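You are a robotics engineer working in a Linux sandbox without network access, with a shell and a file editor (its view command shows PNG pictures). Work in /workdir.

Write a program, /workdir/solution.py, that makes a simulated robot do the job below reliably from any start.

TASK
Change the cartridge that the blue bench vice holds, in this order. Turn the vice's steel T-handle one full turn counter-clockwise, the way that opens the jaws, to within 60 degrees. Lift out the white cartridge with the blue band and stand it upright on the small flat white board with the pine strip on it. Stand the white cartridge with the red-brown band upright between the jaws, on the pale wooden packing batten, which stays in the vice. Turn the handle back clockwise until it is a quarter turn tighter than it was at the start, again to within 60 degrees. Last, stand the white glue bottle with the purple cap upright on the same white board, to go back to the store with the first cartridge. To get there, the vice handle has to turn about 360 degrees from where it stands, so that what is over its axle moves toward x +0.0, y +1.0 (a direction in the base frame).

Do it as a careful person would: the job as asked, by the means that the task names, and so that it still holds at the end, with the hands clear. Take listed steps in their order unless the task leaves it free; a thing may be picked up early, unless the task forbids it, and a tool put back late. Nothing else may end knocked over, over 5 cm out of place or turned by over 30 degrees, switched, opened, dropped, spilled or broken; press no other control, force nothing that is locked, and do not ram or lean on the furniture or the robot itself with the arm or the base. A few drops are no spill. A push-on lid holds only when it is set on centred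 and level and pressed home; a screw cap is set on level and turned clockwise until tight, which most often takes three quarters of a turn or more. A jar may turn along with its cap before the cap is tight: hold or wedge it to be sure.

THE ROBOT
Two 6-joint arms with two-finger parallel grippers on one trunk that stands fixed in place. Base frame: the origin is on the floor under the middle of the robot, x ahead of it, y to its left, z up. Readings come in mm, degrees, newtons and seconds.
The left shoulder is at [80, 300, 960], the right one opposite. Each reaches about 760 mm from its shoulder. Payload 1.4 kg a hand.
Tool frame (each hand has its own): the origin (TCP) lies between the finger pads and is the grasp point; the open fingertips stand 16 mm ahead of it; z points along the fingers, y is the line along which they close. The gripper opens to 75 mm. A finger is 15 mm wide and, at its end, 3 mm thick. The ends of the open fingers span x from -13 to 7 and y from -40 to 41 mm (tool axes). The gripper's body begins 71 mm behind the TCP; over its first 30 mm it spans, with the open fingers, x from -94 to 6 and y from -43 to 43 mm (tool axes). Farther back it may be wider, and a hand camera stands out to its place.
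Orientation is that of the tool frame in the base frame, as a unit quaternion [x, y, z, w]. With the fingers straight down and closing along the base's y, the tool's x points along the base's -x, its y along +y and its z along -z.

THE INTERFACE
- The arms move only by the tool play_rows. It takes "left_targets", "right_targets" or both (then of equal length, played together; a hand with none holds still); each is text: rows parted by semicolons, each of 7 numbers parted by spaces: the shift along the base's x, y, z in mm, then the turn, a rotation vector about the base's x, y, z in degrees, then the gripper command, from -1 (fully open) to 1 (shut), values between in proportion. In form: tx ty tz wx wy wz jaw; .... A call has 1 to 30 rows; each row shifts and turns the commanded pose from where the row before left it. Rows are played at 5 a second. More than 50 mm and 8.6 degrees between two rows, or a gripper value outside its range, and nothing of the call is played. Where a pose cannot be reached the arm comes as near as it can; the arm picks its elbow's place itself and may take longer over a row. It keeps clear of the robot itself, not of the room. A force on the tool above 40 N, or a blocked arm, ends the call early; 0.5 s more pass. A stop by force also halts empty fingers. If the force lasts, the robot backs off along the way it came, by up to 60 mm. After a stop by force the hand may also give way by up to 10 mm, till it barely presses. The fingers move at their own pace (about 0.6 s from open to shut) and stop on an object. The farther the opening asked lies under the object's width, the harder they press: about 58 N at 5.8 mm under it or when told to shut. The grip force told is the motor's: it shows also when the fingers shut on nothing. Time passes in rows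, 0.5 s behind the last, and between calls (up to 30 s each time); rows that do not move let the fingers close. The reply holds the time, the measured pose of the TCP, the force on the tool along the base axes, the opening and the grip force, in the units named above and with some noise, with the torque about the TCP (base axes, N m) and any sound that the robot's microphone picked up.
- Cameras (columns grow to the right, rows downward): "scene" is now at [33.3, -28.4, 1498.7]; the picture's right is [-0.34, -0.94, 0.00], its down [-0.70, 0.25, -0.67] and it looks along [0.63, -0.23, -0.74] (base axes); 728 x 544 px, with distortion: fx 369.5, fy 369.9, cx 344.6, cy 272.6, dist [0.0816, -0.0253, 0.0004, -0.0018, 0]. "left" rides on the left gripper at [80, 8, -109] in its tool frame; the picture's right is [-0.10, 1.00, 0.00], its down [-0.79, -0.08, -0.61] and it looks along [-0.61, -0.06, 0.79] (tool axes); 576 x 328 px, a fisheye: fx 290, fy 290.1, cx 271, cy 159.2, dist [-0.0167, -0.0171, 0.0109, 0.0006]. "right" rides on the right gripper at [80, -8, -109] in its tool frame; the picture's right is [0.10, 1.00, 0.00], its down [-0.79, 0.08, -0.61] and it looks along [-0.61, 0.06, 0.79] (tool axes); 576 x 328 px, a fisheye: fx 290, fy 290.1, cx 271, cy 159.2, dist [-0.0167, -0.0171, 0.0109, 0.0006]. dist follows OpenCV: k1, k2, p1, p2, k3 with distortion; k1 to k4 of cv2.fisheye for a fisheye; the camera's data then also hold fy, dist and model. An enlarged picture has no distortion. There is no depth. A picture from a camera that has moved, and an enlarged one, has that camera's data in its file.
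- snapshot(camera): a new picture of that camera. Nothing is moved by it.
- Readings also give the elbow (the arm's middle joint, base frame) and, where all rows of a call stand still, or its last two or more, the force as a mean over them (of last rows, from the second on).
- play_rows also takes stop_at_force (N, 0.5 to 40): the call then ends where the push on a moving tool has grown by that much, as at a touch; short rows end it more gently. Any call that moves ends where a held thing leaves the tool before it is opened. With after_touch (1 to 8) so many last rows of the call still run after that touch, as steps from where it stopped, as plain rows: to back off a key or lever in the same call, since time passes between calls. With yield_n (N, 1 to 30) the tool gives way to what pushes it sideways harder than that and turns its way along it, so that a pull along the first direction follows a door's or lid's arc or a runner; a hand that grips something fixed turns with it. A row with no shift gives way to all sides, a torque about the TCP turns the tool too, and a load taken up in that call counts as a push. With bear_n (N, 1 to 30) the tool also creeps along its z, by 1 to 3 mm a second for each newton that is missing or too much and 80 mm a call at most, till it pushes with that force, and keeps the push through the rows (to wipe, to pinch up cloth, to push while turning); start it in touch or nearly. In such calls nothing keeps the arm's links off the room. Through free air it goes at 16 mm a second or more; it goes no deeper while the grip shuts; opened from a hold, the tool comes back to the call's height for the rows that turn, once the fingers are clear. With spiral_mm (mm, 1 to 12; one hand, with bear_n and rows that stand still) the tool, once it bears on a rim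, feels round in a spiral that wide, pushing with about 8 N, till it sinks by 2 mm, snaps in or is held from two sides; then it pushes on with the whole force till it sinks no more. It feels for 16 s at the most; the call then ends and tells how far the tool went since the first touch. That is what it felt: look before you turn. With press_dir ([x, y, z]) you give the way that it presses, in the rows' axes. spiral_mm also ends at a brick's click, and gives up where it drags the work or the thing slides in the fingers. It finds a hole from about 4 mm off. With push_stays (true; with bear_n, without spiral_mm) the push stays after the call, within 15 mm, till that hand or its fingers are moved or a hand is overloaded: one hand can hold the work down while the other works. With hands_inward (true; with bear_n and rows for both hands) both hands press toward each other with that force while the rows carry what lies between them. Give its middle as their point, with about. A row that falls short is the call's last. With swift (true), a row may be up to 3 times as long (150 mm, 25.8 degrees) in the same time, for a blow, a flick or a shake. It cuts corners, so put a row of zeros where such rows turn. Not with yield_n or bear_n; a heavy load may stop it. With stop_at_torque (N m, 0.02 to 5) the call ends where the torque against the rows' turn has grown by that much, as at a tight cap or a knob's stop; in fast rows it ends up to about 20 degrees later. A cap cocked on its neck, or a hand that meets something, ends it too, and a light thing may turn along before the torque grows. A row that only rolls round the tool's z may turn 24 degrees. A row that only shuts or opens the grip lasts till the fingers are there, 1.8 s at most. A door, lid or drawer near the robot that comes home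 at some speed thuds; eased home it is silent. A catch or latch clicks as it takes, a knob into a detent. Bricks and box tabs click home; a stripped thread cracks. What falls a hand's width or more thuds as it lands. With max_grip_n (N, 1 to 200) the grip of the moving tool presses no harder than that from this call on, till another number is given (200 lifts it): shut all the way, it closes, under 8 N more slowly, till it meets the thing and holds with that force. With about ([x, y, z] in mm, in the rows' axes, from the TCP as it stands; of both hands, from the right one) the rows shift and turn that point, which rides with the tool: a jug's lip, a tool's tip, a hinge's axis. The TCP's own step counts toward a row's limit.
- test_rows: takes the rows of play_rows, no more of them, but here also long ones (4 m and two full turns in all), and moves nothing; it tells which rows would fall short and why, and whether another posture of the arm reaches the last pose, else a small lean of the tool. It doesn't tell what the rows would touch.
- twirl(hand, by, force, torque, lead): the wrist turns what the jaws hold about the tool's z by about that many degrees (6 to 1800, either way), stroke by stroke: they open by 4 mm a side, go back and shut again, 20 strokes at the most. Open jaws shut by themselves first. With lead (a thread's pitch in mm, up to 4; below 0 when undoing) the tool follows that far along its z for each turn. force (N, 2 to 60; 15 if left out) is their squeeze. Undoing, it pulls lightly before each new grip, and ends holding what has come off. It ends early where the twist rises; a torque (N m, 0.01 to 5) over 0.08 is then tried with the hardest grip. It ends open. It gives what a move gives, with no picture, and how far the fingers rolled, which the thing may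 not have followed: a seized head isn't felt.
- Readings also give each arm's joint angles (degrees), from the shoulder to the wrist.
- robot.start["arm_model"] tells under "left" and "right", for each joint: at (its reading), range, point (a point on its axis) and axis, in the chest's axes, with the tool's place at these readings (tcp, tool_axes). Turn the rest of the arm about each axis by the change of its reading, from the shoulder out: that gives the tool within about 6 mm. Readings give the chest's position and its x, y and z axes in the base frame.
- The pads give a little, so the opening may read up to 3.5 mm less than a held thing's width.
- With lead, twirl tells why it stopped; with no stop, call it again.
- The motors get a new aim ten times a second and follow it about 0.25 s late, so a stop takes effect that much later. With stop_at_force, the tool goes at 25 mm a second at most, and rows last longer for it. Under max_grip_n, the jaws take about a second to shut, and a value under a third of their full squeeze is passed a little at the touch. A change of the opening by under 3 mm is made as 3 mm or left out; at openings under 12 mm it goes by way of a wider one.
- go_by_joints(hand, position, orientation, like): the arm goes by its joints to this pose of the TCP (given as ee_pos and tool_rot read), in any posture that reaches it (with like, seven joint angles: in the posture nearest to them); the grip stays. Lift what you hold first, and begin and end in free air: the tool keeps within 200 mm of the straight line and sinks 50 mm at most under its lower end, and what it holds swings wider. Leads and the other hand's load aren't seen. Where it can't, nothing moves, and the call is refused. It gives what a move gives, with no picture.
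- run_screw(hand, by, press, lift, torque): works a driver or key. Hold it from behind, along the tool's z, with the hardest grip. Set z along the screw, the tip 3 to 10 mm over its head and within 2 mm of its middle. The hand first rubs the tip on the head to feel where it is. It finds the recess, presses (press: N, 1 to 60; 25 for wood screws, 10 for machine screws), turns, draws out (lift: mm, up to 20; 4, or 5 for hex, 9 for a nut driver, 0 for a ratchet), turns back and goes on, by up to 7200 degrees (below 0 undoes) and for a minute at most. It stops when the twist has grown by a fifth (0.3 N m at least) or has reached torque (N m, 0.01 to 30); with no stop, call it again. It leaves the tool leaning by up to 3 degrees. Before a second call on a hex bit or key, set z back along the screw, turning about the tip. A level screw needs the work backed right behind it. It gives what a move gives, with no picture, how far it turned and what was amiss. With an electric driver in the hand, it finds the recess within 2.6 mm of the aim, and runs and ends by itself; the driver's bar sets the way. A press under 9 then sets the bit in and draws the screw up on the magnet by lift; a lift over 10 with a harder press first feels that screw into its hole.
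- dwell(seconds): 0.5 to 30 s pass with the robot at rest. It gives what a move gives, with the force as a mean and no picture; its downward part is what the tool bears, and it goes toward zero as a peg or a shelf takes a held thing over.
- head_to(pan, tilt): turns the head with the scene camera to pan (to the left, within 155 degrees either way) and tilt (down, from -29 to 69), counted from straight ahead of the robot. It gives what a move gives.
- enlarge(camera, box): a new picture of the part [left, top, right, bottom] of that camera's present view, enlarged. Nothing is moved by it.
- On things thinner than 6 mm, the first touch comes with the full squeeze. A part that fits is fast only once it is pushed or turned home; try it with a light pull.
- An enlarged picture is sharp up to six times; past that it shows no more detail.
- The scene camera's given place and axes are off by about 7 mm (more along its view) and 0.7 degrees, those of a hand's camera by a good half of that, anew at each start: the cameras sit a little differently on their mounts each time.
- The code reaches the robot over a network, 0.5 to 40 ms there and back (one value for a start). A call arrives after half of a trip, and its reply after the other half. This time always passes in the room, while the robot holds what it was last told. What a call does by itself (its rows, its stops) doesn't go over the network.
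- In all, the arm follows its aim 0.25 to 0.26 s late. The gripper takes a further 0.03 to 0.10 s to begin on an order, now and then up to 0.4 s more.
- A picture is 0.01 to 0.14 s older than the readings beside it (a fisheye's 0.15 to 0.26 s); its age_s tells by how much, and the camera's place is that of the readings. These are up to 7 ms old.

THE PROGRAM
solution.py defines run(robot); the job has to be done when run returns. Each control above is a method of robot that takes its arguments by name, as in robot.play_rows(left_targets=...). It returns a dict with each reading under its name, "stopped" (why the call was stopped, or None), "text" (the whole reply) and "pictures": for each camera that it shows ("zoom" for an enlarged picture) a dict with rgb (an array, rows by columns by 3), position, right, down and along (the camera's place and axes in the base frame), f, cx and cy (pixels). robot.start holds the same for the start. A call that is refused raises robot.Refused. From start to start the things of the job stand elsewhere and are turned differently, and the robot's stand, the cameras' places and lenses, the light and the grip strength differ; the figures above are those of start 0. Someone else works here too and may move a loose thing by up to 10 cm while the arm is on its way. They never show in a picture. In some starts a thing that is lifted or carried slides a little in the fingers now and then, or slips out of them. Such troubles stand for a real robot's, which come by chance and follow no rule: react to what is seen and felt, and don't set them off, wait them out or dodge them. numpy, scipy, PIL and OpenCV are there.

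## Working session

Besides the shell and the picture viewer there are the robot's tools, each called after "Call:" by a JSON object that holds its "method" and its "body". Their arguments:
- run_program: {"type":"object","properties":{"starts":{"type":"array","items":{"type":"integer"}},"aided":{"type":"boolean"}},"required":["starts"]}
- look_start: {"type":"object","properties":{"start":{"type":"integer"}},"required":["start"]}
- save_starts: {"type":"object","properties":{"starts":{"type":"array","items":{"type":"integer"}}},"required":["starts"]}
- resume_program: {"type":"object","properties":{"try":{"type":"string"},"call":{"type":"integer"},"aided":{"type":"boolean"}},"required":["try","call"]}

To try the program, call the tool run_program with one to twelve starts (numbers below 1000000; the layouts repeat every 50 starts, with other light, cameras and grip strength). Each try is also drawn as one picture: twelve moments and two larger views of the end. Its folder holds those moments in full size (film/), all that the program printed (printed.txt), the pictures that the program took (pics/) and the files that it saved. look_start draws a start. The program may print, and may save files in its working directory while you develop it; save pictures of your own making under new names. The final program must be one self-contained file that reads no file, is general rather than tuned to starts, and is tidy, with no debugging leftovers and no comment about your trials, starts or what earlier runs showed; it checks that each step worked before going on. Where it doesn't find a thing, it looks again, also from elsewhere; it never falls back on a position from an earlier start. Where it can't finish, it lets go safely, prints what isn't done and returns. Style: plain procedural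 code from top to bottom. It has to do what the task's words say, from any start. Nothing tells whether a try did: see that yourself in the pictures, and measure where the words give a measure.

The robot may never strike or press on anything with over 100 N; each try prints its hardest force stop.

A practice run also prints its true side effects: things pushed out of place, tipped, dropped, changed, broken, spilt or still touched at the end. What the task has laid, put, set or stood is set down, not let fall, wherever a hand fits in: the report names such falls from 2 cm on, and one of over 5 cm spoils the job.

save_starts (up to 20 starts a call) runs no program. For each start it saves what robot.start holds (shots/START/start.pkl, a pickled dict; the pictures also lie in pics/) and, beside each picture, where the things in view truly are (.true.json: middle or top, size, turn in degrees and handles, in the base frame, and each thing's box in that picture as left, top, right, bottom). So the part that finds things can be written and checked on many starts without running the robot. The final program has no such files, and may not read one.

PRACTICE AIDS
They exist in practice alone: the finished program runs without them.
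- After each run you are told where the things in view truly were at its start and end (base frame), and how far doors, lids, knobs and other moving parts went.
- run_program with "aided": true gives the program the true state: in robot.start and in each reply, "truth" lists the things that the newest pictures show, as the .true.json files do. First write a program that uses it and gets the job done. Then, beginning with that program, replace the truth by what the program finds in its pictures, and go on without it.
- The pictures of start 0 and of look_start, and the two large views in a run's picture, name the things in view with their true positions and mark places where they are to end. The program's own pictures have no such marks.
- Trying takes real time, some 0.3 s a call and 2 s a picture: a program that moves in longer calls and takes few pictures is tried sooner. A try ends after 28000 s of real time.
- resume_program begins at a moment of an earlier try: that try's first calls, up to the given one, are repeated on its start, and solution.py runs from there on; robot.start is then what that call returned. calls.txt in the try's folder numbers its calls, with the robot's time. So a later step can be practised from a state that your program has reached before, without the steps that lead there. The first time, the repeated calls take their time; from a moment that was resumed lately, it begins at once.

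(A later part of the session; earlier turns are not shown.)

Call:
{"method": "run_program", "body": {"starts": [401,403,406,411,412,418,420,424,428,433,437,444], "aided": false}}

```text
start 401: the program ran to its end; ended at 597 s after 325 calls; force stops 2, the hardest at 40 N; side effects: none; picture: runs/059_start401/film.png
truly, at the start (base frame, mm): vice handle middle [251.0, -460.0, 777.0], turned to 720.0 degrees (shut 0.0, open 4900.0); silicone cartridge middle [412.0, -440.0, 940.0], turned 0.0 degrees; cleated board middle [620.0, -326.0, 868.0], turned 90.0 degrees; adhesive cartridge middle [509.0, -6.0, 977.0], turned 132.0 degrees; pale batten middle [411.0, -460.0, 808.0], turned 0.0 degrees; glue bottle middle [482.0, -119.0, 947.0], turned -88.0 degrees; vice jaw middle [372.0, -460.0, 813.0], slid to 6.0 (shut -2.0, open 55.0); pine cleat middle [620.0, -326.0, 886.0], turned 90.0 degrees; worktop end piece middle [670.0, -576.0, 914.0], turned 0.0 degrees
truly, at the end (base frame, mm): vice handle middle [252.0, -460.0, 777.0], turned to 807.1 degrees (shut 0.0, open 4900.0); silicone cartridge middle [562.0, -431.0, 994.0], turned 9.0 degrees; cleated board middle [620.0, -326.0, 868.0], turned 90.0 degrees; adhesive cartridge middle [412.0, -455.0, 940.0], turned 120.0 degrees; pale batten middle [412.0, -460.0, 808.0], turned 0.0 degrees; glue bottle middle [556.0, -271.0, 964.0], turned -167.0 degrees
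truly, parts that move: vice handle turns from 0 (shut) to 4900 (open) degrees: 720 at the start, 346.6 to 807.1 on the way, 807.1 at the end; vice jaw slides from -2 (shut) to 55 (open) mm: 6 at the start, 1.9 to 7 on the way, 7 at the end; back right carcass screw slides from -1 (shut) to 23 (open) mm: 0 at the start, 0 to 0 on the way, 0 at the end; front right carcass screw slides from -1 (shut) to 23 (open) mm: 0 at the start, 0 to 0 on the way, 0 at the end; right cleat screw slides from -1 (shut) to 27 (open) mm: 26 at the start, 26 to 26 on the way, 26 at the end; left cleat screw slides from -1 (shut) to 27 (open) mm: 26 at the start, 26 to 26 on the way, 26 at the end

start 403: the program ran to its end; ended at 530 s after 278 calls; force stops 0; side effects: none; picture: runs/059_start403/film.png
truly, at the start (base frame, mm): vice handle middle [538.0, -183.0, 777.0], turned to 720.0 degrees (shut 0.0, open 4900.0); silicone cartridge middle [637.0, -55.0, 940.0], turned 45.0 degrees; cleated board middle [716.0, 161.0, 868.0], turned 135.0 degrees; adhesive cartridge middle [405.0, 303.0, 977.0], turned 91.0 degrees; pale batten middle [652.0, -70.0, 808.0], turned 45.0 degrees; glue bottle middle [539.0, 293.0, 947.0], turned -157.0 degrees; vice jaw middle [623.0, -98.0, 813.0], slid to 6.0 (shut -2.0, open 55.0); front right carcass screw middle [756.0, 444.0, 1023.0], slid to 0.0 (shut -1.0, open 23.0); pine cleat middle [716.0, 161.0, 886.0], turned 135.0 degrees
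truly, at the end (base frame, mm): vice handle middle [539.0, -182.0, 777.0], turned to 804.3 degrees (shut 0.0, open 4900.0); silicone cartridge middle [668.0, 117.0, 994.0], turned 75.0 degrees; cleated board middle [716.0, 161.0, 868.0], turned 135.0 degrees; adhesive cartridge middle [647.0, -64.0, 940.0], turned 45.0 degrees; pale batten middle [652.0, -70.0, 808.0], turned 45.0 degrees; glue bottle middle [598.0, 189.0, 964.0], turned 149.0 degrees
truly, parts that move: vice handle turns from 0 (shut) to 4900 (open) degrees: 720 at the start, 358.6 to 804.3 on the way, 804.3 at the end; vice jaw slides from -2 (shut) to 55 (open) mm: 6 at the start, 2 to 6.9 on the way, 6.9 at the end; front right carcass screw slides from -1 (shut) to 23 (open) mm: 0 at the start, 0 to 0 on the way, 0 at the end; left cleat screw slides from -1 (shut) to 27 (open) mm: 26 at the start, 26 to 26 on the way, 26 at the end; right cleat screw slides from -1 (shut) to 27 (open) mm: 26 at the start, 26 to 26 on the way, 26 at the end; back right carcass screw slides from -1 (shut) to 23 (open) mm: 0 at the start, 0 to 0 on the way, 0 at the end

start 406: the program ran to its end; ended at 490 s after 266 calls; force stops 0; side effects: none; picture: runs/059_start406/film.png
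truly, at the start (base frame, mm): vice handle middle [351.0, -210.0, 777.0], turned to 720.0 degrees (shut 0.0, open 4900.0); silicone cartridge middle [512.0, -190.0, 940.0], turned 0.0 degrees; cleated board middle [720.0, -31.0, 868.0], turned 90.0 degrees; adhesive cartridge middle [602.0, 250.0, 977.0], turned 64.0 degrees; pale batten middle [511.0, -210.0, 808.0], turned 0.0 degrees; glue bottle middle [576.0, 125.0, 947.0], turned 85.0 degrees; vice jaw middle [472.0, -210.0, 813.0], slid to 6.0 (shut -2.0, open 55.0); worktop end piece middle [770.0, -281.0, 914.0], turned 0.0 degrees; pine cleat middle [720.0, -31.0, 886.0], turned 90.0 degrees
truly, at the end (base frame, mm): vice handle middle [352.0, -210.0, 777.0], turned to 807.4 degrees (shut 0.0, open 4900.0); silicone cartridge middle [655.0, -137.0, 994.0], turned 2.0 degrees; cleated board middle [720.0, -31.0, 868.0], turned 90.0 degrees; adhesive cartridge middle [512.0, -201.0, 940.0], turned 30.0 degrees; pale batten middle [512.0, -210.0, 808.0], turned 0.0 degrees; glue bottle middle [651.0, 72.0, 965.0], turned 144.0 degrees
truly, parts that move: vice handle turns from 0 (shut) to 4900 (open) degrees: 720 at the start, 362 to 807.4 on the way, 807.4 at the end; vice jaw slides from -2 (shut) to 55 (open) mm: 6 at the start, 2 to 7 on the way, 7 at the end; right cleat screw slides from -1 (shut) to 27 (open) mm: 26 at the start, 26 to 26 on the way, 26 at the end; left cleat screw slides from -1 (shut) to 27 (open) mm: 26 at the start, 26 to 26 on the way, 26 at the end; front right carcass screw slides from -1 (shut) to 23 (open) mm: 0 at the start, 0 to 0 on the way, 0 at the end; back right carcass screw slides from -1 (shut) to 23 (open) mm: 0 at the start, 0 to 0 on the way, 0 at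 the end

start 411: the program ran to its end; ended at 524 s after 300 calls; force stops 0; side effects: none; picture: runs/059_start411/film.png
truly, at the start (base frame, mm): vice handle middle [503.0, -148.0, 777.0], turned to 720.0 degrees (shut 0.0, open 4900.0); silicone cartridge middle [602.0, -20.0, 940.0], turned 45.0 degrees; cleated board middle [694.0, 129.0, 868.0], turned 135.0 degrees; adhesive cartridge middle [383.0, 311.0, 977.0], turned 159.0 degrees; pale batten middle [616.0, -35.0, 808.0], turned 45.0 degrees; glue bottle middle [478.0, 221.0, 947.0], turned 178.0 degrees; vice jaw middle [588.0, -62.0, 813.0], slid to 6.0 (shut -2.0, open 55.0); pine cleat middle [694.0, 129.0, 886.0], turned 135.0 degrees
truly, at the end (base frame, mm): vice handle middle [504.0, -147.0, 777.0], turned to 802.1 degrees (shut 0.0, open 4900.0); silicone cartridge middle [649.0, 89.0, 994.0], turned 77.0 degrees; cleated board middle [694.0, 129.0, 868.0], turned 135.0 degrees; adhesive cartridge middle [611.0, -29.0, 940.0], turned 165.0 degrees; pale batten middle [617.0, -34.0, 808.0], turned 45.0 degrees; glue bottle middle [577.0, 165.0, 964.0], turned 143.0 degrees
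truly, parts that move: vice handle turns from 0 (shut) to 4900 (open) degrees: 720 at the start, 353.4 to 802.1 on the way, 802.1 at the end; vice jaw slides from -2 (shut) to 55 (open) mm: 6 at the start, 1.9 to 6.9 on the way, 6.9 at the end; back right carcass screw slides from -1 (shut) to 23 (open) mm: 0 at the start, 0 to 0 on the way, 0 at the end; left cleat screw slides from -1 (shut) to 27 (open) mm: 26 at the start, 26 to 26 on the way, 26 at the end; right cleat screw slides from -1 (shut) to 27 (open) mm: 26 at the start, 26 to 26 on the way, 26 at the end; front right carcass screw slides from -1 (shut) to 23 (open) mm: 0 at the start, 0 to 0 on the way, 0 at the end
The red-band cartridge has slipped in the fingers.

start 412: the program ran to its end; ended at 475 s after 276 calls; force stops 0; side effects: none; picture: runs/059_start412/film.png
truly, at the start (base frame, mm): vice handle middle [301.0, -510.0, 777.0], turned to 720.0 degrees (shut 0.0, open 4900.0); silicone cartridge middle [462.0, -490.0, 940.0], turned 0.0 degrees; cleated board middle [670.0, -345.0, 868.0], turned 90.0 degrees; adhesive cartridge middle [530.0, -55.0, 977.0], turned 96.0 degrees; pale batten middle [461.0, -510.0, 808.0], turned 0.0 degrees; glue bottle middle [643.0, -135.0, 947.0], turned -12.0 degrees; vice jaw middle [422.0, -510.0, 813.0], slid to 6.0 (shut -2.0, open 55.0)
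truly, at the end (base frame, mm): vice handle middle [302.0, -510.0, 777.0], turned to 805.0 degrees (shut 0.0, open 4900.0); silicone cartridge middle [607.0, -397.0, 994.0], turned 9.0 degrees; cleated board middle [670.0, -345.0, 868.0], turned 90.0 degrees; adhesive cartridge middle [462.0, -500.0, 940.0], turned 60.0 degrees; pale batten middle [462.0, -510.0, 808.0], turned 0.0 degrees; glue bottle middle [614.0, -241.0, 964.0], turned 0.0 degrees
truly, parts that move: vice handle turns from 0 (shut) to 4900 (open) degrees: 720 at the start, 361.4 to 805 on the way, 805 at the end; vice jaw slides from -2 (shut) to 55 (open) mm: 6 at the start, 2 to 6.9 on the way, 6.9 at the end; left cleat screw slides from -1 (shut) to 27 (open) mm: 26 at the start, 26 to 26 on the way, 26 at the end; back right carcass screw slides from -1 (shut) to 23 (open) mm: 0 at the start, 0 to 0 on the way, 0 at the end; front right carcass screw slides from -1 (shut) to 23 (open) mm: 0 at the start, 0 to 0 on the way, 0 at the end; right cleat screw slides from -1 (shut) to 27 (open) mm: 26 at the start, 26 to 26 on the way, 26 at the end

start 418: the program ran to its end; ended at 452 s after 264 calls; force stops 0; side effects: none; picture: runs/059_start418/film.png
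truly, at the start (base frame, mm): vice handle middle [301.0, -460.0, 777.0], turned to 720.0 degrees (shut 0.0, open 4900.0); silicone cartridge middle [462.0, -440.0, 940.0], turned 0.0 degrees; cleated board middle [670.0, -325.0, 868.0], turned 90.0 degrees; adhesive cartridge middle [565.0, -37.0, 977.0], turned -4.0 degrees; pale batten middle [461.0, -460.0, 808.0], turned 0.0 degrees; glue bottle middle [703.0, -107.0, 947.0], turned -133.0 degrees; vice jaw middle [422.0, -460.0, 813.0], slid to 6.0 (shut -2.0, open 55.0); pine cleat middle [670.0, -325.0, 886.0], turned 90.0 degrees; worktop end piece middle [720.0, -575.0, 914.0], turned 0.0 degrees
truly, at the end (base frame, mm): vice handle middle [302.0, -460.0, 777.0], turned to 803.6 degrees (shut 0.0, open 4900.0); silicone cartridge middle [604.0, -322.0, 994.0], turned 18.0 degrees; cleated board middle [670.0, -325.0, 868.0], turned 90.0 degrees; adhesive cartridge middle [462.0, -444.0, 940.0], turned -60.0 degrees; pale batten middle [462.0, -460.0, 808.0], turned 0.0 degrees; glue bottle middle [598.0, -201.0, 964.0], turned -154.0 degrees
truly, parts that move: vice handle turns from 0 (shut) to 4900 (open) degrees: 720 at the start, 359.2 to 803.6 on the way, 803.6 at the end; vice jaw slides from -2 (shut) to 55 (open) mm: 6 at the start, 2 to 6.9 on the way, 6.9 at the end; left cleat screw slides from -1 (shut) to 27 (open) mm: 26 at the start, 26 to 26 on the way, 26 at the end; back right carcass screw slides from -1 (shut) to 23 (open) mm: 0 at the start, 0 to 0 on the way, 0 at the end; front right carcass screw slides from -1 (shut) to 23 (open) mm: 0 at the start, 0 to 0 on the way, 0 at the end; right cleat screw slides from -1 (shut) to 27 (open) mm: 26 at the start, 26 to 26 on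 the way, 26 at the end

start 420: the program ran to its end; ended at 567 s after 322 calls; force stops 0; side effects: none; picture: runs/059_start420/film.png
truly, at the start (base frame, mm): vice handle middle [201.0, -510.0, 777.0], turned to 720.0 degrees (shut 0.0, open 4900.0); silicone cartridge middle [362.0, -490.0, 940.0], turned 0.0 degrees; cleated board middle [570.0, -401.0, 868.0], turned 90.0 degrees; adhesive cartridge middle [485.0, -54.0, 977.0], turned 12.0 degrees; pale batten middle [361.0, -510.0, 808.0], turned 0.0 degrees; glue bottle middle [599.0, -141.0, 947.0], turned 99.0 degrees; vice jaw middle [322.0, -510.0, 813.0], slid to 6.0 (shut -2.0, open 55.0); worktop end piece middle [620.0, -651.0, 914.0], turned 0.0 degrees; pine cleat middle [570.0, -401.0, 886.0], turned 90.0 degrees
truly, at the end (base frame, mm): vice handle middle [202.0, -510.0, 777.0], turned to 808.6 degrees (shut 0.0, open 4900.0); silicone cartridge middle [513.0, -400.0, 994.0], turned 22.0 degrees; cleated board middle [570.0, -401.0, 868.0], turned 90.0 degrees; adhesive cartridge middle [362.0, -491.0, 940.0], turned -60.0 degrees; pale batten middle [362.0, -510.0, 808.0], turned 0.0 degrees; glue bottle middle [500.0, -278.0, 964.0], turned 28.0 degrees
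truly, parts that move: vice handle turns from 0 (shut) to 4900 (open) degrees: 720 at the start, 354.5 to 808.6 on the way, 808.6 at the end; vice jaw slides from -2 (shut) to 55 (open) mm: 6 at the start, 1.9 to 7 on the way, 7 at the end; left cleat screw slides from -1 (shut) to 27 (open) mm: 26 at the start, 26 to 26 on the way, 26 at the end; back right carcass screw slides from -1 (shut) to 23 (open) mm: 0 at the start, 0 to 0 on the way, 0 at the end; front right carcass screw slides from -1 (shut) to 23 (open) mm: 0 at the start, 0 to 0 on the way, 0 at the end; right cleat screw slides from -1 (shut) to 27 (open) mm: 26 at the start, 26 to 26 on the way, 26 at the end

start 424: the program ran to its end; ended at 593 s after 331 calls; force stops 0; side effects: none; picture: runs/059_start424/film.png
truly, at the start (base frame, mm): vice handle middle [201.0, -510.0, 777.0], turned to 720.0 degrees (shut 0.0, open 4900.0); silicone cartridge middle [362.0, -490.0, 940.0], turned 0.0 degrees; cleated board middle [570.0, -386.0, 868.0], turned 90.0 degrees; adhesive cartridge middle [478.0, -58.0, 977.0], turned -5.0 degrees; pale batten middle [361.0, -510.0, 808.0], turned 0.0 degrees; glue bottle middle [467.0, -150.0, 947.0], turned -177.0 degrees; vice jaw middle [322.0, -510.0, 813.0], slid to 6.0 (shut -2.0, open 55.0); worktop end piece middle [620.0, -636.0, 914.0], turned 0.0 degrees; pine cleat middle [570.0, -386.0, 886.0], turned 90.0 degrees
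truly, at the end (base frame, mm): vice handle middle [202.0, -510.0, 777.0], turned to 806.6 degrees (shut 0.0, open 4900.0); silicone cartridge middle [504.0, -436.0, 994.0], turned 16.0 degrees; cleated board middle [570.0, -386.0, 868.0], turned 90.0 degrees; adhesive cartridge middle [362.0, -518.0, 940.0], turned 0.0 degrees; pale batten middle [362.0, -510.0, 808.0], turned 0.0 degrees; glue bottle middle [503.0, -282.0, 964.0], turned -180.0 degrees
truly, parts that move: vice handle turns from 0 (shut) to 4900 (open) degrees: 720 at the start, 350.6 to 806.6 on the way, 806.6 at the end; vice jaw slides from -2 (shut) to 55 (open) mm: 6 at the start, 1.9 to 7 on the way, 7 at the end; right cleat screw slides from -1 (shut) to 27 (open) mm: 26 at the start, 26 to 26 on the way, 26 at the end; left cleat screw slides from -1 (shut) to 27 (open) mm: 26 at the start, 26 to 26 on the way, 26 at the end; back right carcass screw slides from -1 (shut) to 23 (open) mm: 0 at the start, 0 to 0 on the way, 0 at the end; front right carcass screw slides from -1 (shut) to 23 (open) mm: 0 at the start, 0 to 0 on the way, 0 at the end
The blue-band cartridge has slipped in the fingers.

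start 428: the program ran to its end; ended at 559 s after 306 calls; force stops 0; side effects: none; picture: runs/059_start428/film.png
truly, at the start (base frame, mm): vice handle middle [251.0, -510.0, 777.0], turned to 720.0 degrees (shut 0.0, open 4900.0); silicone cartridge middle [412.0, -490.0, 940.0], turned 0.0 degrees; cleated board middle [620.0, -327.0, 868.0], turned 90.0 degrees; adhesive cartridge middle [543.0, -51.0, 977.0], turned 75.0 degrees; pale batten middle [411.0, -510.0, 808.0], turned 0.0 degrees; glue bottle middle [573.0, -123.0, 947.0], turned 11.0 degrees; vice jaw middle [372.0, -510.0, 813.0], slid to 6.0 (shut -2.0, open 55.0)
truly, at the end (base frame, mm): vice handle middle [252.0, -510.0, 777.0], turned to 807.9 degrees (shut 0.0, open 4900.0); silicone cartridge middle [554.0, -381.0, 994.0], turned 3.0 degrees; cleated board middle [620.0, -327.0, 868.0], turned 90.0 degrees; adhesive cartridge middle [412.0, -522.0, 940.0], turned 60.0 degrees; pale batten middle [412.0, -510.0, 808.0], turned 0.0 degrees; glue bottle middle [557.0, -216.0, 964.0], turned 15.0 degrees
truly, parts that move: vice handle turns from 0 (shut) to 4900 (open) degrees: 720 at the start, 350.1 to 807.9 on the way, 807.9 at the end; vice jaw slides from -2 (shut) to 55 (open) mm: 6 at the start, 1.9 to 7 on the way, 7 at the end; left cleat screw slides from -1 (shut) to 27 (open) mm: 26 at the start, 26 to 26 on the way, 26 at the end; front right carcass screw slides from -1 (shut) to 23 (open) mm: 0 at the start, 0 to 0 on the way, 0 at the end; right cleat screw slides from -1 (shut) to 27 (open) mm: 26 at the start, 26 to 26 on the way, 26 at the end; back right carcass screw slides from -1 (shut) to 23 (open) mm: 0 at the start, 0 to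 0 on the way, 0 at the end

start 433: the program ran to its end; ended at 503 s after 290 calls; force stops 1, the hardest at 40 N; side effects: none; picture: runs/059_start433/film.png
truly, at the start (base frame, mm): vice handle middle [201.0, -560.0, 777.0], turned to 720.0 degrees (shut 0.0, open 4900.0); silicone cartridge middle [362.0, -540.0, 940.0], turned 0.0 degrees; cleated board middle [570.0, -445.0, 868.0], turned 90.0 degrees; adhesive cartridge middle [454.0, -180.0, 977.0], turned -101.0 degrees; pale batten middle [361.0, -560.0, 808.0], turned 0.0 degrees; glue bottle middle [544.0, -222.0, 947.0], turned 89.0 degrees; vice jaw middle [322.0, -560.0, 813.0], slid to 6.0 (shut -2.0, open 55.0); pine cleat middle [570.0, -445.0, 886.0], turned 90.0 degrees; worktop end piece middle [620.0, -695.0, 914.0], turned 0.0 degrees
truly, at the end (base frame, mm): vice handle middle [202.0, -560.0, 777.0], turned to 808.4 degrees (shut 0.0, open 4900.0); silicone cartridge middle [502.0, -444.0, 994.0], turned 16.0 degrees; cleated board middle [570.0, -445.0, 868.0], turned 90.0 degrees; adhesive cartridge middle [362.0, -541.0, 940.0], turned -120.0 degrees; pale batten middle [362.0, -560.0, 808.0], turned 0.0 degrees; glue bottle middle [500.0, -325.0, 964.0], turned 85.0 degrees
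truly, parts that move: vice handle turns from 0 (shut) to 4900 (open) degrees: 720 at the start, 356.5 to 808.4 on the way, 808.4 at the end; vice jaw slides from -2 (shut) to 55 (open) mm: 6 at the start, 2 to 7 on the way, 7 at the end; left cleat screw slides from -1 (shut) to 27 (open) mm: 26 at the start, 26 to 26 on the way, 26 at the end; back right carcass screw slides from -1 (shut) to 23 (open) mm: 0 at the start, 0 to 0 on the way, 0 at the end; front right carcass screw slides from -1 (shut) to 23 (open) mm: 0 at the start, 0 to 0 on the way, 0 at the end; right cleat screw slides from -1 (shut) to 27 (open) mm: 26 at the start, 26 to 26 on the way, 26 at the end

start 437: the program ran to its end; ended at 501 s after 290 calls; force stops 0; side effects: none; picture: runs/059_start437/film.png
truly, at the start (base frame, mm): vice handle middle [201.0, -510.0, 777.0], turned to 720.0 degrees (shut 0.0, open 4900.0); silicone cartridge middle [362.0, -490.0, 940.0], turned 0.0 degrees; cleated board middle [570.0, -398.0, 868.0], turned 90.0 degrees; adhesive cartridge middle [498.0, -40.0, 977.0], turned -166.0 degrees; pale batten middle [361.0, -510.0, 808.0], turned 0.0 degrees; glue bottle middle [570.0, -170.0, 947.0], turned -23.0 degrees; vice jaw middle [322.0, -510.0, 813.0], slid to 6.0 (shut -2.0, open 55.0); worktop end piece middle [620.0, -648.0, 914.0], turned 0.0 degrees; pine cleat middle [570.0, -398.0, 886.0], turned 90.0 degrees
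truly, at the end (base frame, mm): vice handle middle [202.0, -510.0, 777.0], turned to 804.5 degrees (shut 0.0, open 4900.0); silicone cartridge middle [504.0, -451.0, 994.0], turned 13.0 degrees; cleated board middle [570.0, -398.0, 868.0], turned 90.0 degrees; adhesive cartridge middle [362.0, -498.0, 940.0], turned 120.0 degrees; pale batten middle [362.0, -510.0, 808.0], turned 0.0 degrees; glue bottle middle [502.0, -295.0, 964.0], turned -5.0 degrees
truly, parts that move: vice handle turns from 0 (shut) to 4900 (open) degrees: 720 at the start, 350.7 to 804.5 on the way, 804.5 at the end; vice jaw slides from -2 (shut) to 55 (open) mm: 6 at the start, 1.9 to 6.9 on the way, 6.9 at the end; left cleat screw slides from -1 (shut) to 27 (open) mm: 26 at the start, 26 to 26 on the way, 26 at the end; back right carcass screw slides from -1 (shut) to 23 (open) mm: 0 at the start, 0 to 0 on the way, 0 at the end; front right carcass screw slides from -1 (shut) to 23 (open) mm: 0 at the start, 0 to 0 on the way, 0 at the end; right cleat screw slides from -1 (shut) to 27 (open) mm: 26 at the start, 26 to 26 on the way, 26 at the end

start 444: the program ran to its end; ended at 587 s after 321 calls; force stops 0; side effects: none; picture: runs/059_start444/film.png
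truly, at the start (base frame, mm): vice handle middle [574.0, -218.0, 777.0], turned to 720.0 degrees (shut 0.0, open 4900.0); silicone cartridge middle [672.0, -91.0, 940.0], turned 45.0 degrees; cleated board middle [704.0, 173.0, 868.0], turned 135.0 degrees; adhesive cartridge middle [503.0, 272.0, 977.0], turned 141.0 degrees; pale batten middle [687.0, -105.0, 808.0], turned 45.0 degrees; glue bottle middle [570.0, 337.0, 947.0], turned -86.0 degrees; vice jaw middle [659.0, -133.0, 813.0], slid to 6.0 (shut -2.0, open 55.0); pine cleat middle [704.0, 173.0, 886.0], turned 135.0 degrees
truly, at the end (base frame, mm): vice handle middle [574.0, -218.0, 777.0], turned to 803.1 degrees (shut 0.0, open 4900.0); silicone cartridge middle [702.0, 88.0, 994.0], turned 56.0 degrees; cleated board middle [704.0, 173.0, 868.0], turned 135.0 degrees; adhesive cartridge middle [678.0, -95.0, 940.0], turned 135.0 degrees; pale batten middle [687.0, -105.0, 808.0], turned 45.0 degrees; glue bottle middle [571.0, 210.0, 964.0], turned -176.0 degrees
truly, parts that move: vice handle turns from 0 (shut) to 4900 (open) degrees: 720 at the start, 369.4 to 803.1 on the way, 803.1 at the end; vice jaw slides from -2 (shut) to 55 (open) mm: 6 at the start, 2.1 to 6.9 on the way, 6.9 at the end; left cleat screw slides from -1 (shut) to 27 (open) mm: 26 at the start, 26 to 26 on the way, 26 at the end; right cleat screw slides from -1 (shut) to 27 (open) mm: 26 at the start, 26 to 26 on the way, 26 at the end; back right carcass screw slides from -1 (shut) to 23 (open) mm: 0 at the start, 0 to 0 on the way, 0 at the end; front right carcass screw slides from -1 (shut) to 23 (open) mm: 0 at the start, 0 to 0 on the way, 0 at the end
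```

View /workdir/runs/059_start401/film.png

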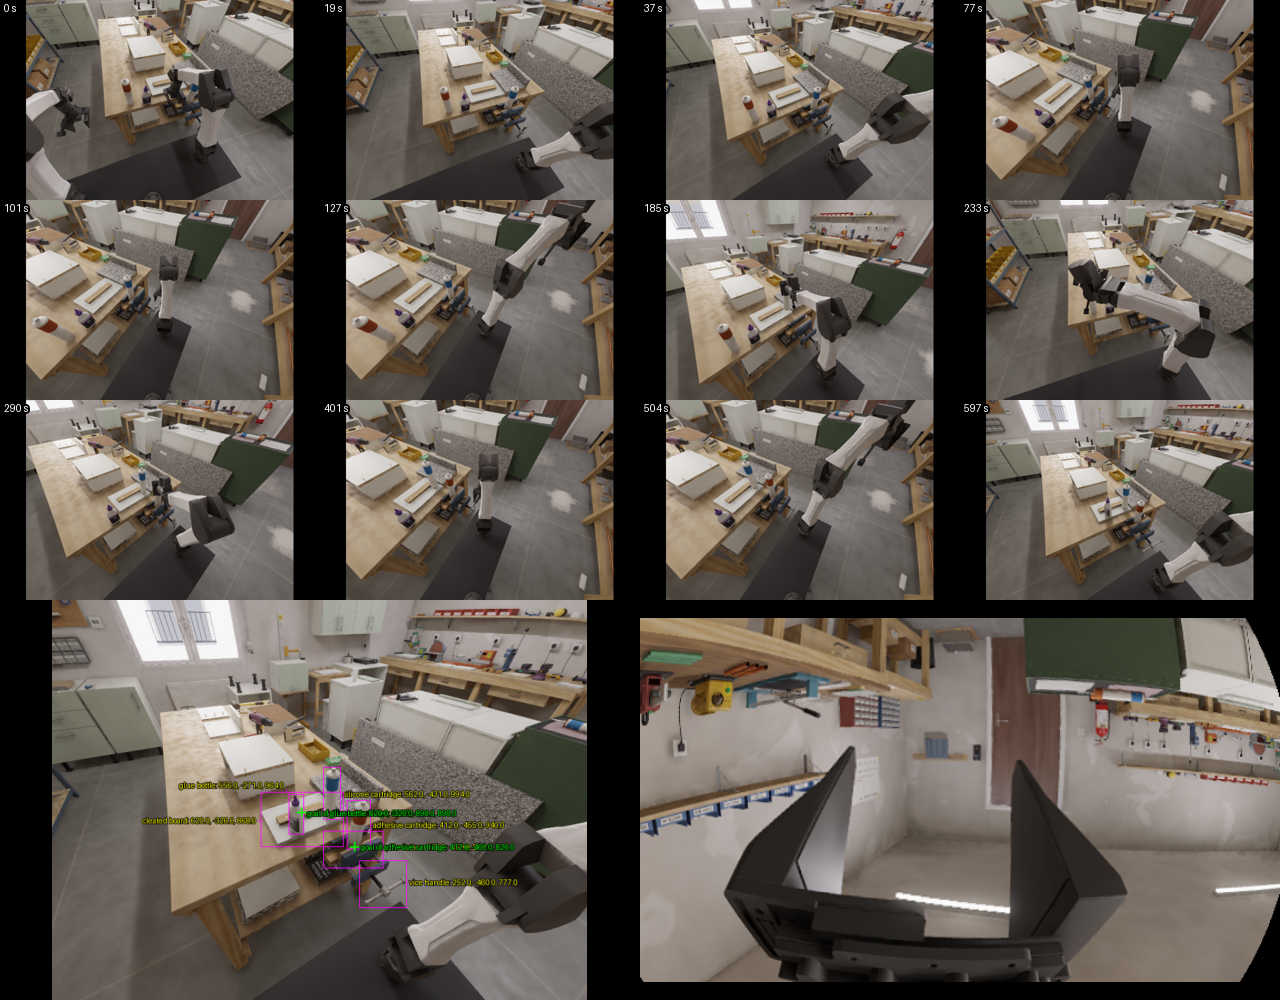

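```bash
cd /workdir && python3 - <<'E'
for r in ('059_start401','059_start433'):
    L=[l.split() for l in open(f'runs/{r}/calls.txt')]
    t=0;out=[]
    for l in L:
        n,tt,c=int(l[0]),float(l[1]),l[3]
        out.append(f"{n}:{tt-t:.1f}" if c=='play_rows' else c[0].upper())
        t=tt
    print(r,' '.join(out[20:]));print()
E
cmp solution.py runs/059_start401/solution.py && cmp solution.py runs/058_start300/solution.py && echo same
```

```text
059_start401 H S H E H E 27:8.9 S 29:1.8 30:1.5 31:1.2 32:1.3 33:1.7 34:1.6 35:1.5 36:1.6 37:1.1 38:1.1 39:1.4 40:1.7 41:3.9 42:1.1 S 44:1.8 45:1.5 46:1.6 47:1.5 48:1.3 49:1.8 50:1.7 51:1.5 52:1.6 53:1.5 54:1.6 55:1.3 56:1.7 57:4.4 58:1.2 S 60:1.7 61:1.6 62:1.3 63:1.5 64:1.4 65:1.7 66:1.8 67:1.7 68:1.6 69:1.9 70:1.3 71:1.8 72:4.0 H E H E H E H E H E 83:28.1 S 85:1.9 S 87:1.8 88:1.2 89:1.3 90:3.5 S 92:4.8 93:1.9 S H E H E 99:1.9 100:2.5 101:2.4 102:2.3 103:1.3 104:1.2 105:1.7 106:6.1 H E H E H E H E H E H E H E H E 123:11.2 124:1.8 125:1.1 S 127:2.0 128:1.1 S 130:2.0 131:1.5 132:4.6 133:1.5 S 135:7.2 136:1.5 S H E 140:2.2 141:3.0 142:1.5 143:1.9 144:2.2 145:3.1 146:1.8 147:2.1 148:2.1 149:2.6 150:1.7 151:1.5 152:1.6 153:2.1 154:2.1 155:1.4 156:1.1 157:1.7 158:5.6 H E H E H E H E 167:7.8 S 169:1.9 170:1.5 171:1.4 172:2.1 173:1.6 174:1.5 175:1.5 176:1.4 177:1.3 178:1.4 179:1.7 180:3.7 181:1.1 S 183:1.8 184:1.6 185:1.3 186:1.4 187:1.7 188:1.7 189:1.8 190:1.7 191:1.6 192:1.5 193:1.8 194:1.7 195:1.5 196:1.4 197:1.7 198:4.3 199:1.2 S 201:1.9 202:1.6 203:1.3 204:1.6 205:1.2 206:1.5 207:1.8 208:4.1 H E 211:8.0 212:1.1 S 214:1.8 215:1.5 216:1.3 217:2.0 218:1.3 219:1.6 220:1.5 221:1.6 222:1.5 223:1.4 224:1.3 225:1.7 226:4.4 227:1.2 S 229:2.1 230:1.6 231:1.5 232:1.7 233:1.1 234:1.5 235:1.8 236:4.2 H E 239:10.9 S 241:1.9 242:1.5 243:1.5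 244:1.4 245:1.7 246:0.8 247:1.3 248:1.8 249:4.2 H E 252:12.0 253:1.4 S 255:1.9 256:1.6 257:1.3 258:1.6 259:1.7 260:1.7 261:1.8 262:1.5 263:1.6 264:1.5 265:1.6 266:1.1 267:1.5 268:1.4 269:1.7 270:4.0 H E H E H E H E H E 281:12.5 282:0.7 283:1.1 S 285:2.1 286:1.2 287:1.1 S 289:2.2 290:1.1 291:1.5 292:3.1 293:1.5 S 295:5.0 296:1.7 S H E H E 302:2.1 303:3.0 304:1.5 305:1.5 306:2.0 307:1.9 308:3.1 309:1.6 310:3.1 311:1.5 312:2.0 313:1.9 314:1.4 315:1.1 316:1.7 317:6.4 H E H E H E H E

059_start433 H S H E H S H E H E 31:8.5 32:1.1 S 34:1.7 35:1.5 36:1.1 37:1.5 38:1.8 39:1.5 40:1.5 41:1.3 42:1.3 43:1.7 44:3.8 45:1.1 S 47:1.9 48:1.5 49:1.1 50:1.7 51:1.5 52:1.3 53:1.4 54:1.7 55:1.7 56:1.7 57:1.7 58:1.7 59:1.6 60:1.5 61:1.5 62:1.5 63:2.2 64:1.7 65:3.5 66:1.1 S 68:1.8 69:1.5 70:1.4 71:1.5 72:1.3 73:1.9 74:1.7 75:1.8 76:2.1 77:1.3 78:1.7 79:3.4 H E H E H E H E H E 90:20.3 91:1.1 S 93:1.7 S 95:1.8 96:1.1 97:1.3 98:3.6 99:1.6 100:1.5 S 102:4.2 103:1.8 S H E H E 109:2.1 110:2.5 111:1.5 112:2.1 113:2.1 114:1.8 115:1.1 116:1.7 117:5.7 H E H E H E H E H E H E H E H E 134:11.5 S 136:1.7 137:1.1 S 139:2.0 140:1.1 141:1.3 142:2.8 143:1.5 S 145:5.7 146:1.7 S H E 150:2.1 151:2.9 152:1.5 153:1.9 154:2.1 155:3.1 156:1.8 157:2.1 158:2.1 159:2.2 160:1.1 161:1.7 162:4.5 H E H E H E H E 171:5.9 172:1.1 S 174:1.8 175:1.5 176:1.2 177:1.5 178:2.3 179:1.5 180:1.5 181:1.7 182:1.5 183:1.4 184:1.3 185:1.7 186:3.2 187:1.2 S 189:2.0 190:1.5 191:1.5 192:1.5 193:1.8 194:1.9 195:1.7 196:1.7 197:1.6 198:1.7 199:1.3 200:1.3 201:1.3 202:1.8 203:2.9 204:1.2 S 206:1.7 207:1.5 208:1.3 209:1.5 210:1.7 211:2.0 212:1.7 213:1.3 214:1.3 215:1.8 216:3.5 H E 219:10.6 220:1.1 S 222:1.7 223:1.5 224:1.5 225:2.2 226:1.3 227:1.3 228:1.3 229:1.7 230:1.5 231:1.5 232:1.8 233:1.5 234:1.1 235:1.7 236:1.3 237:1.7 238:3.6 H E H E H E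 H E H E 249:16.5 250:0.9 251:1.1 S 253:2.0 254:1.1 S 256:1.9 257:1.2 258:1.3 259:1.3 260:1.3 261:1.3 262:2.0 263:2.0 264:1.3 265:2.9 S 267:2.5 268:1.5 S H E H E 274:1.9 275:2.9 276:1.5 277:1.6 278:1.5 279:2.1 280:1.2 281:1.7 282:12.1 H E H E H E H E

same
```

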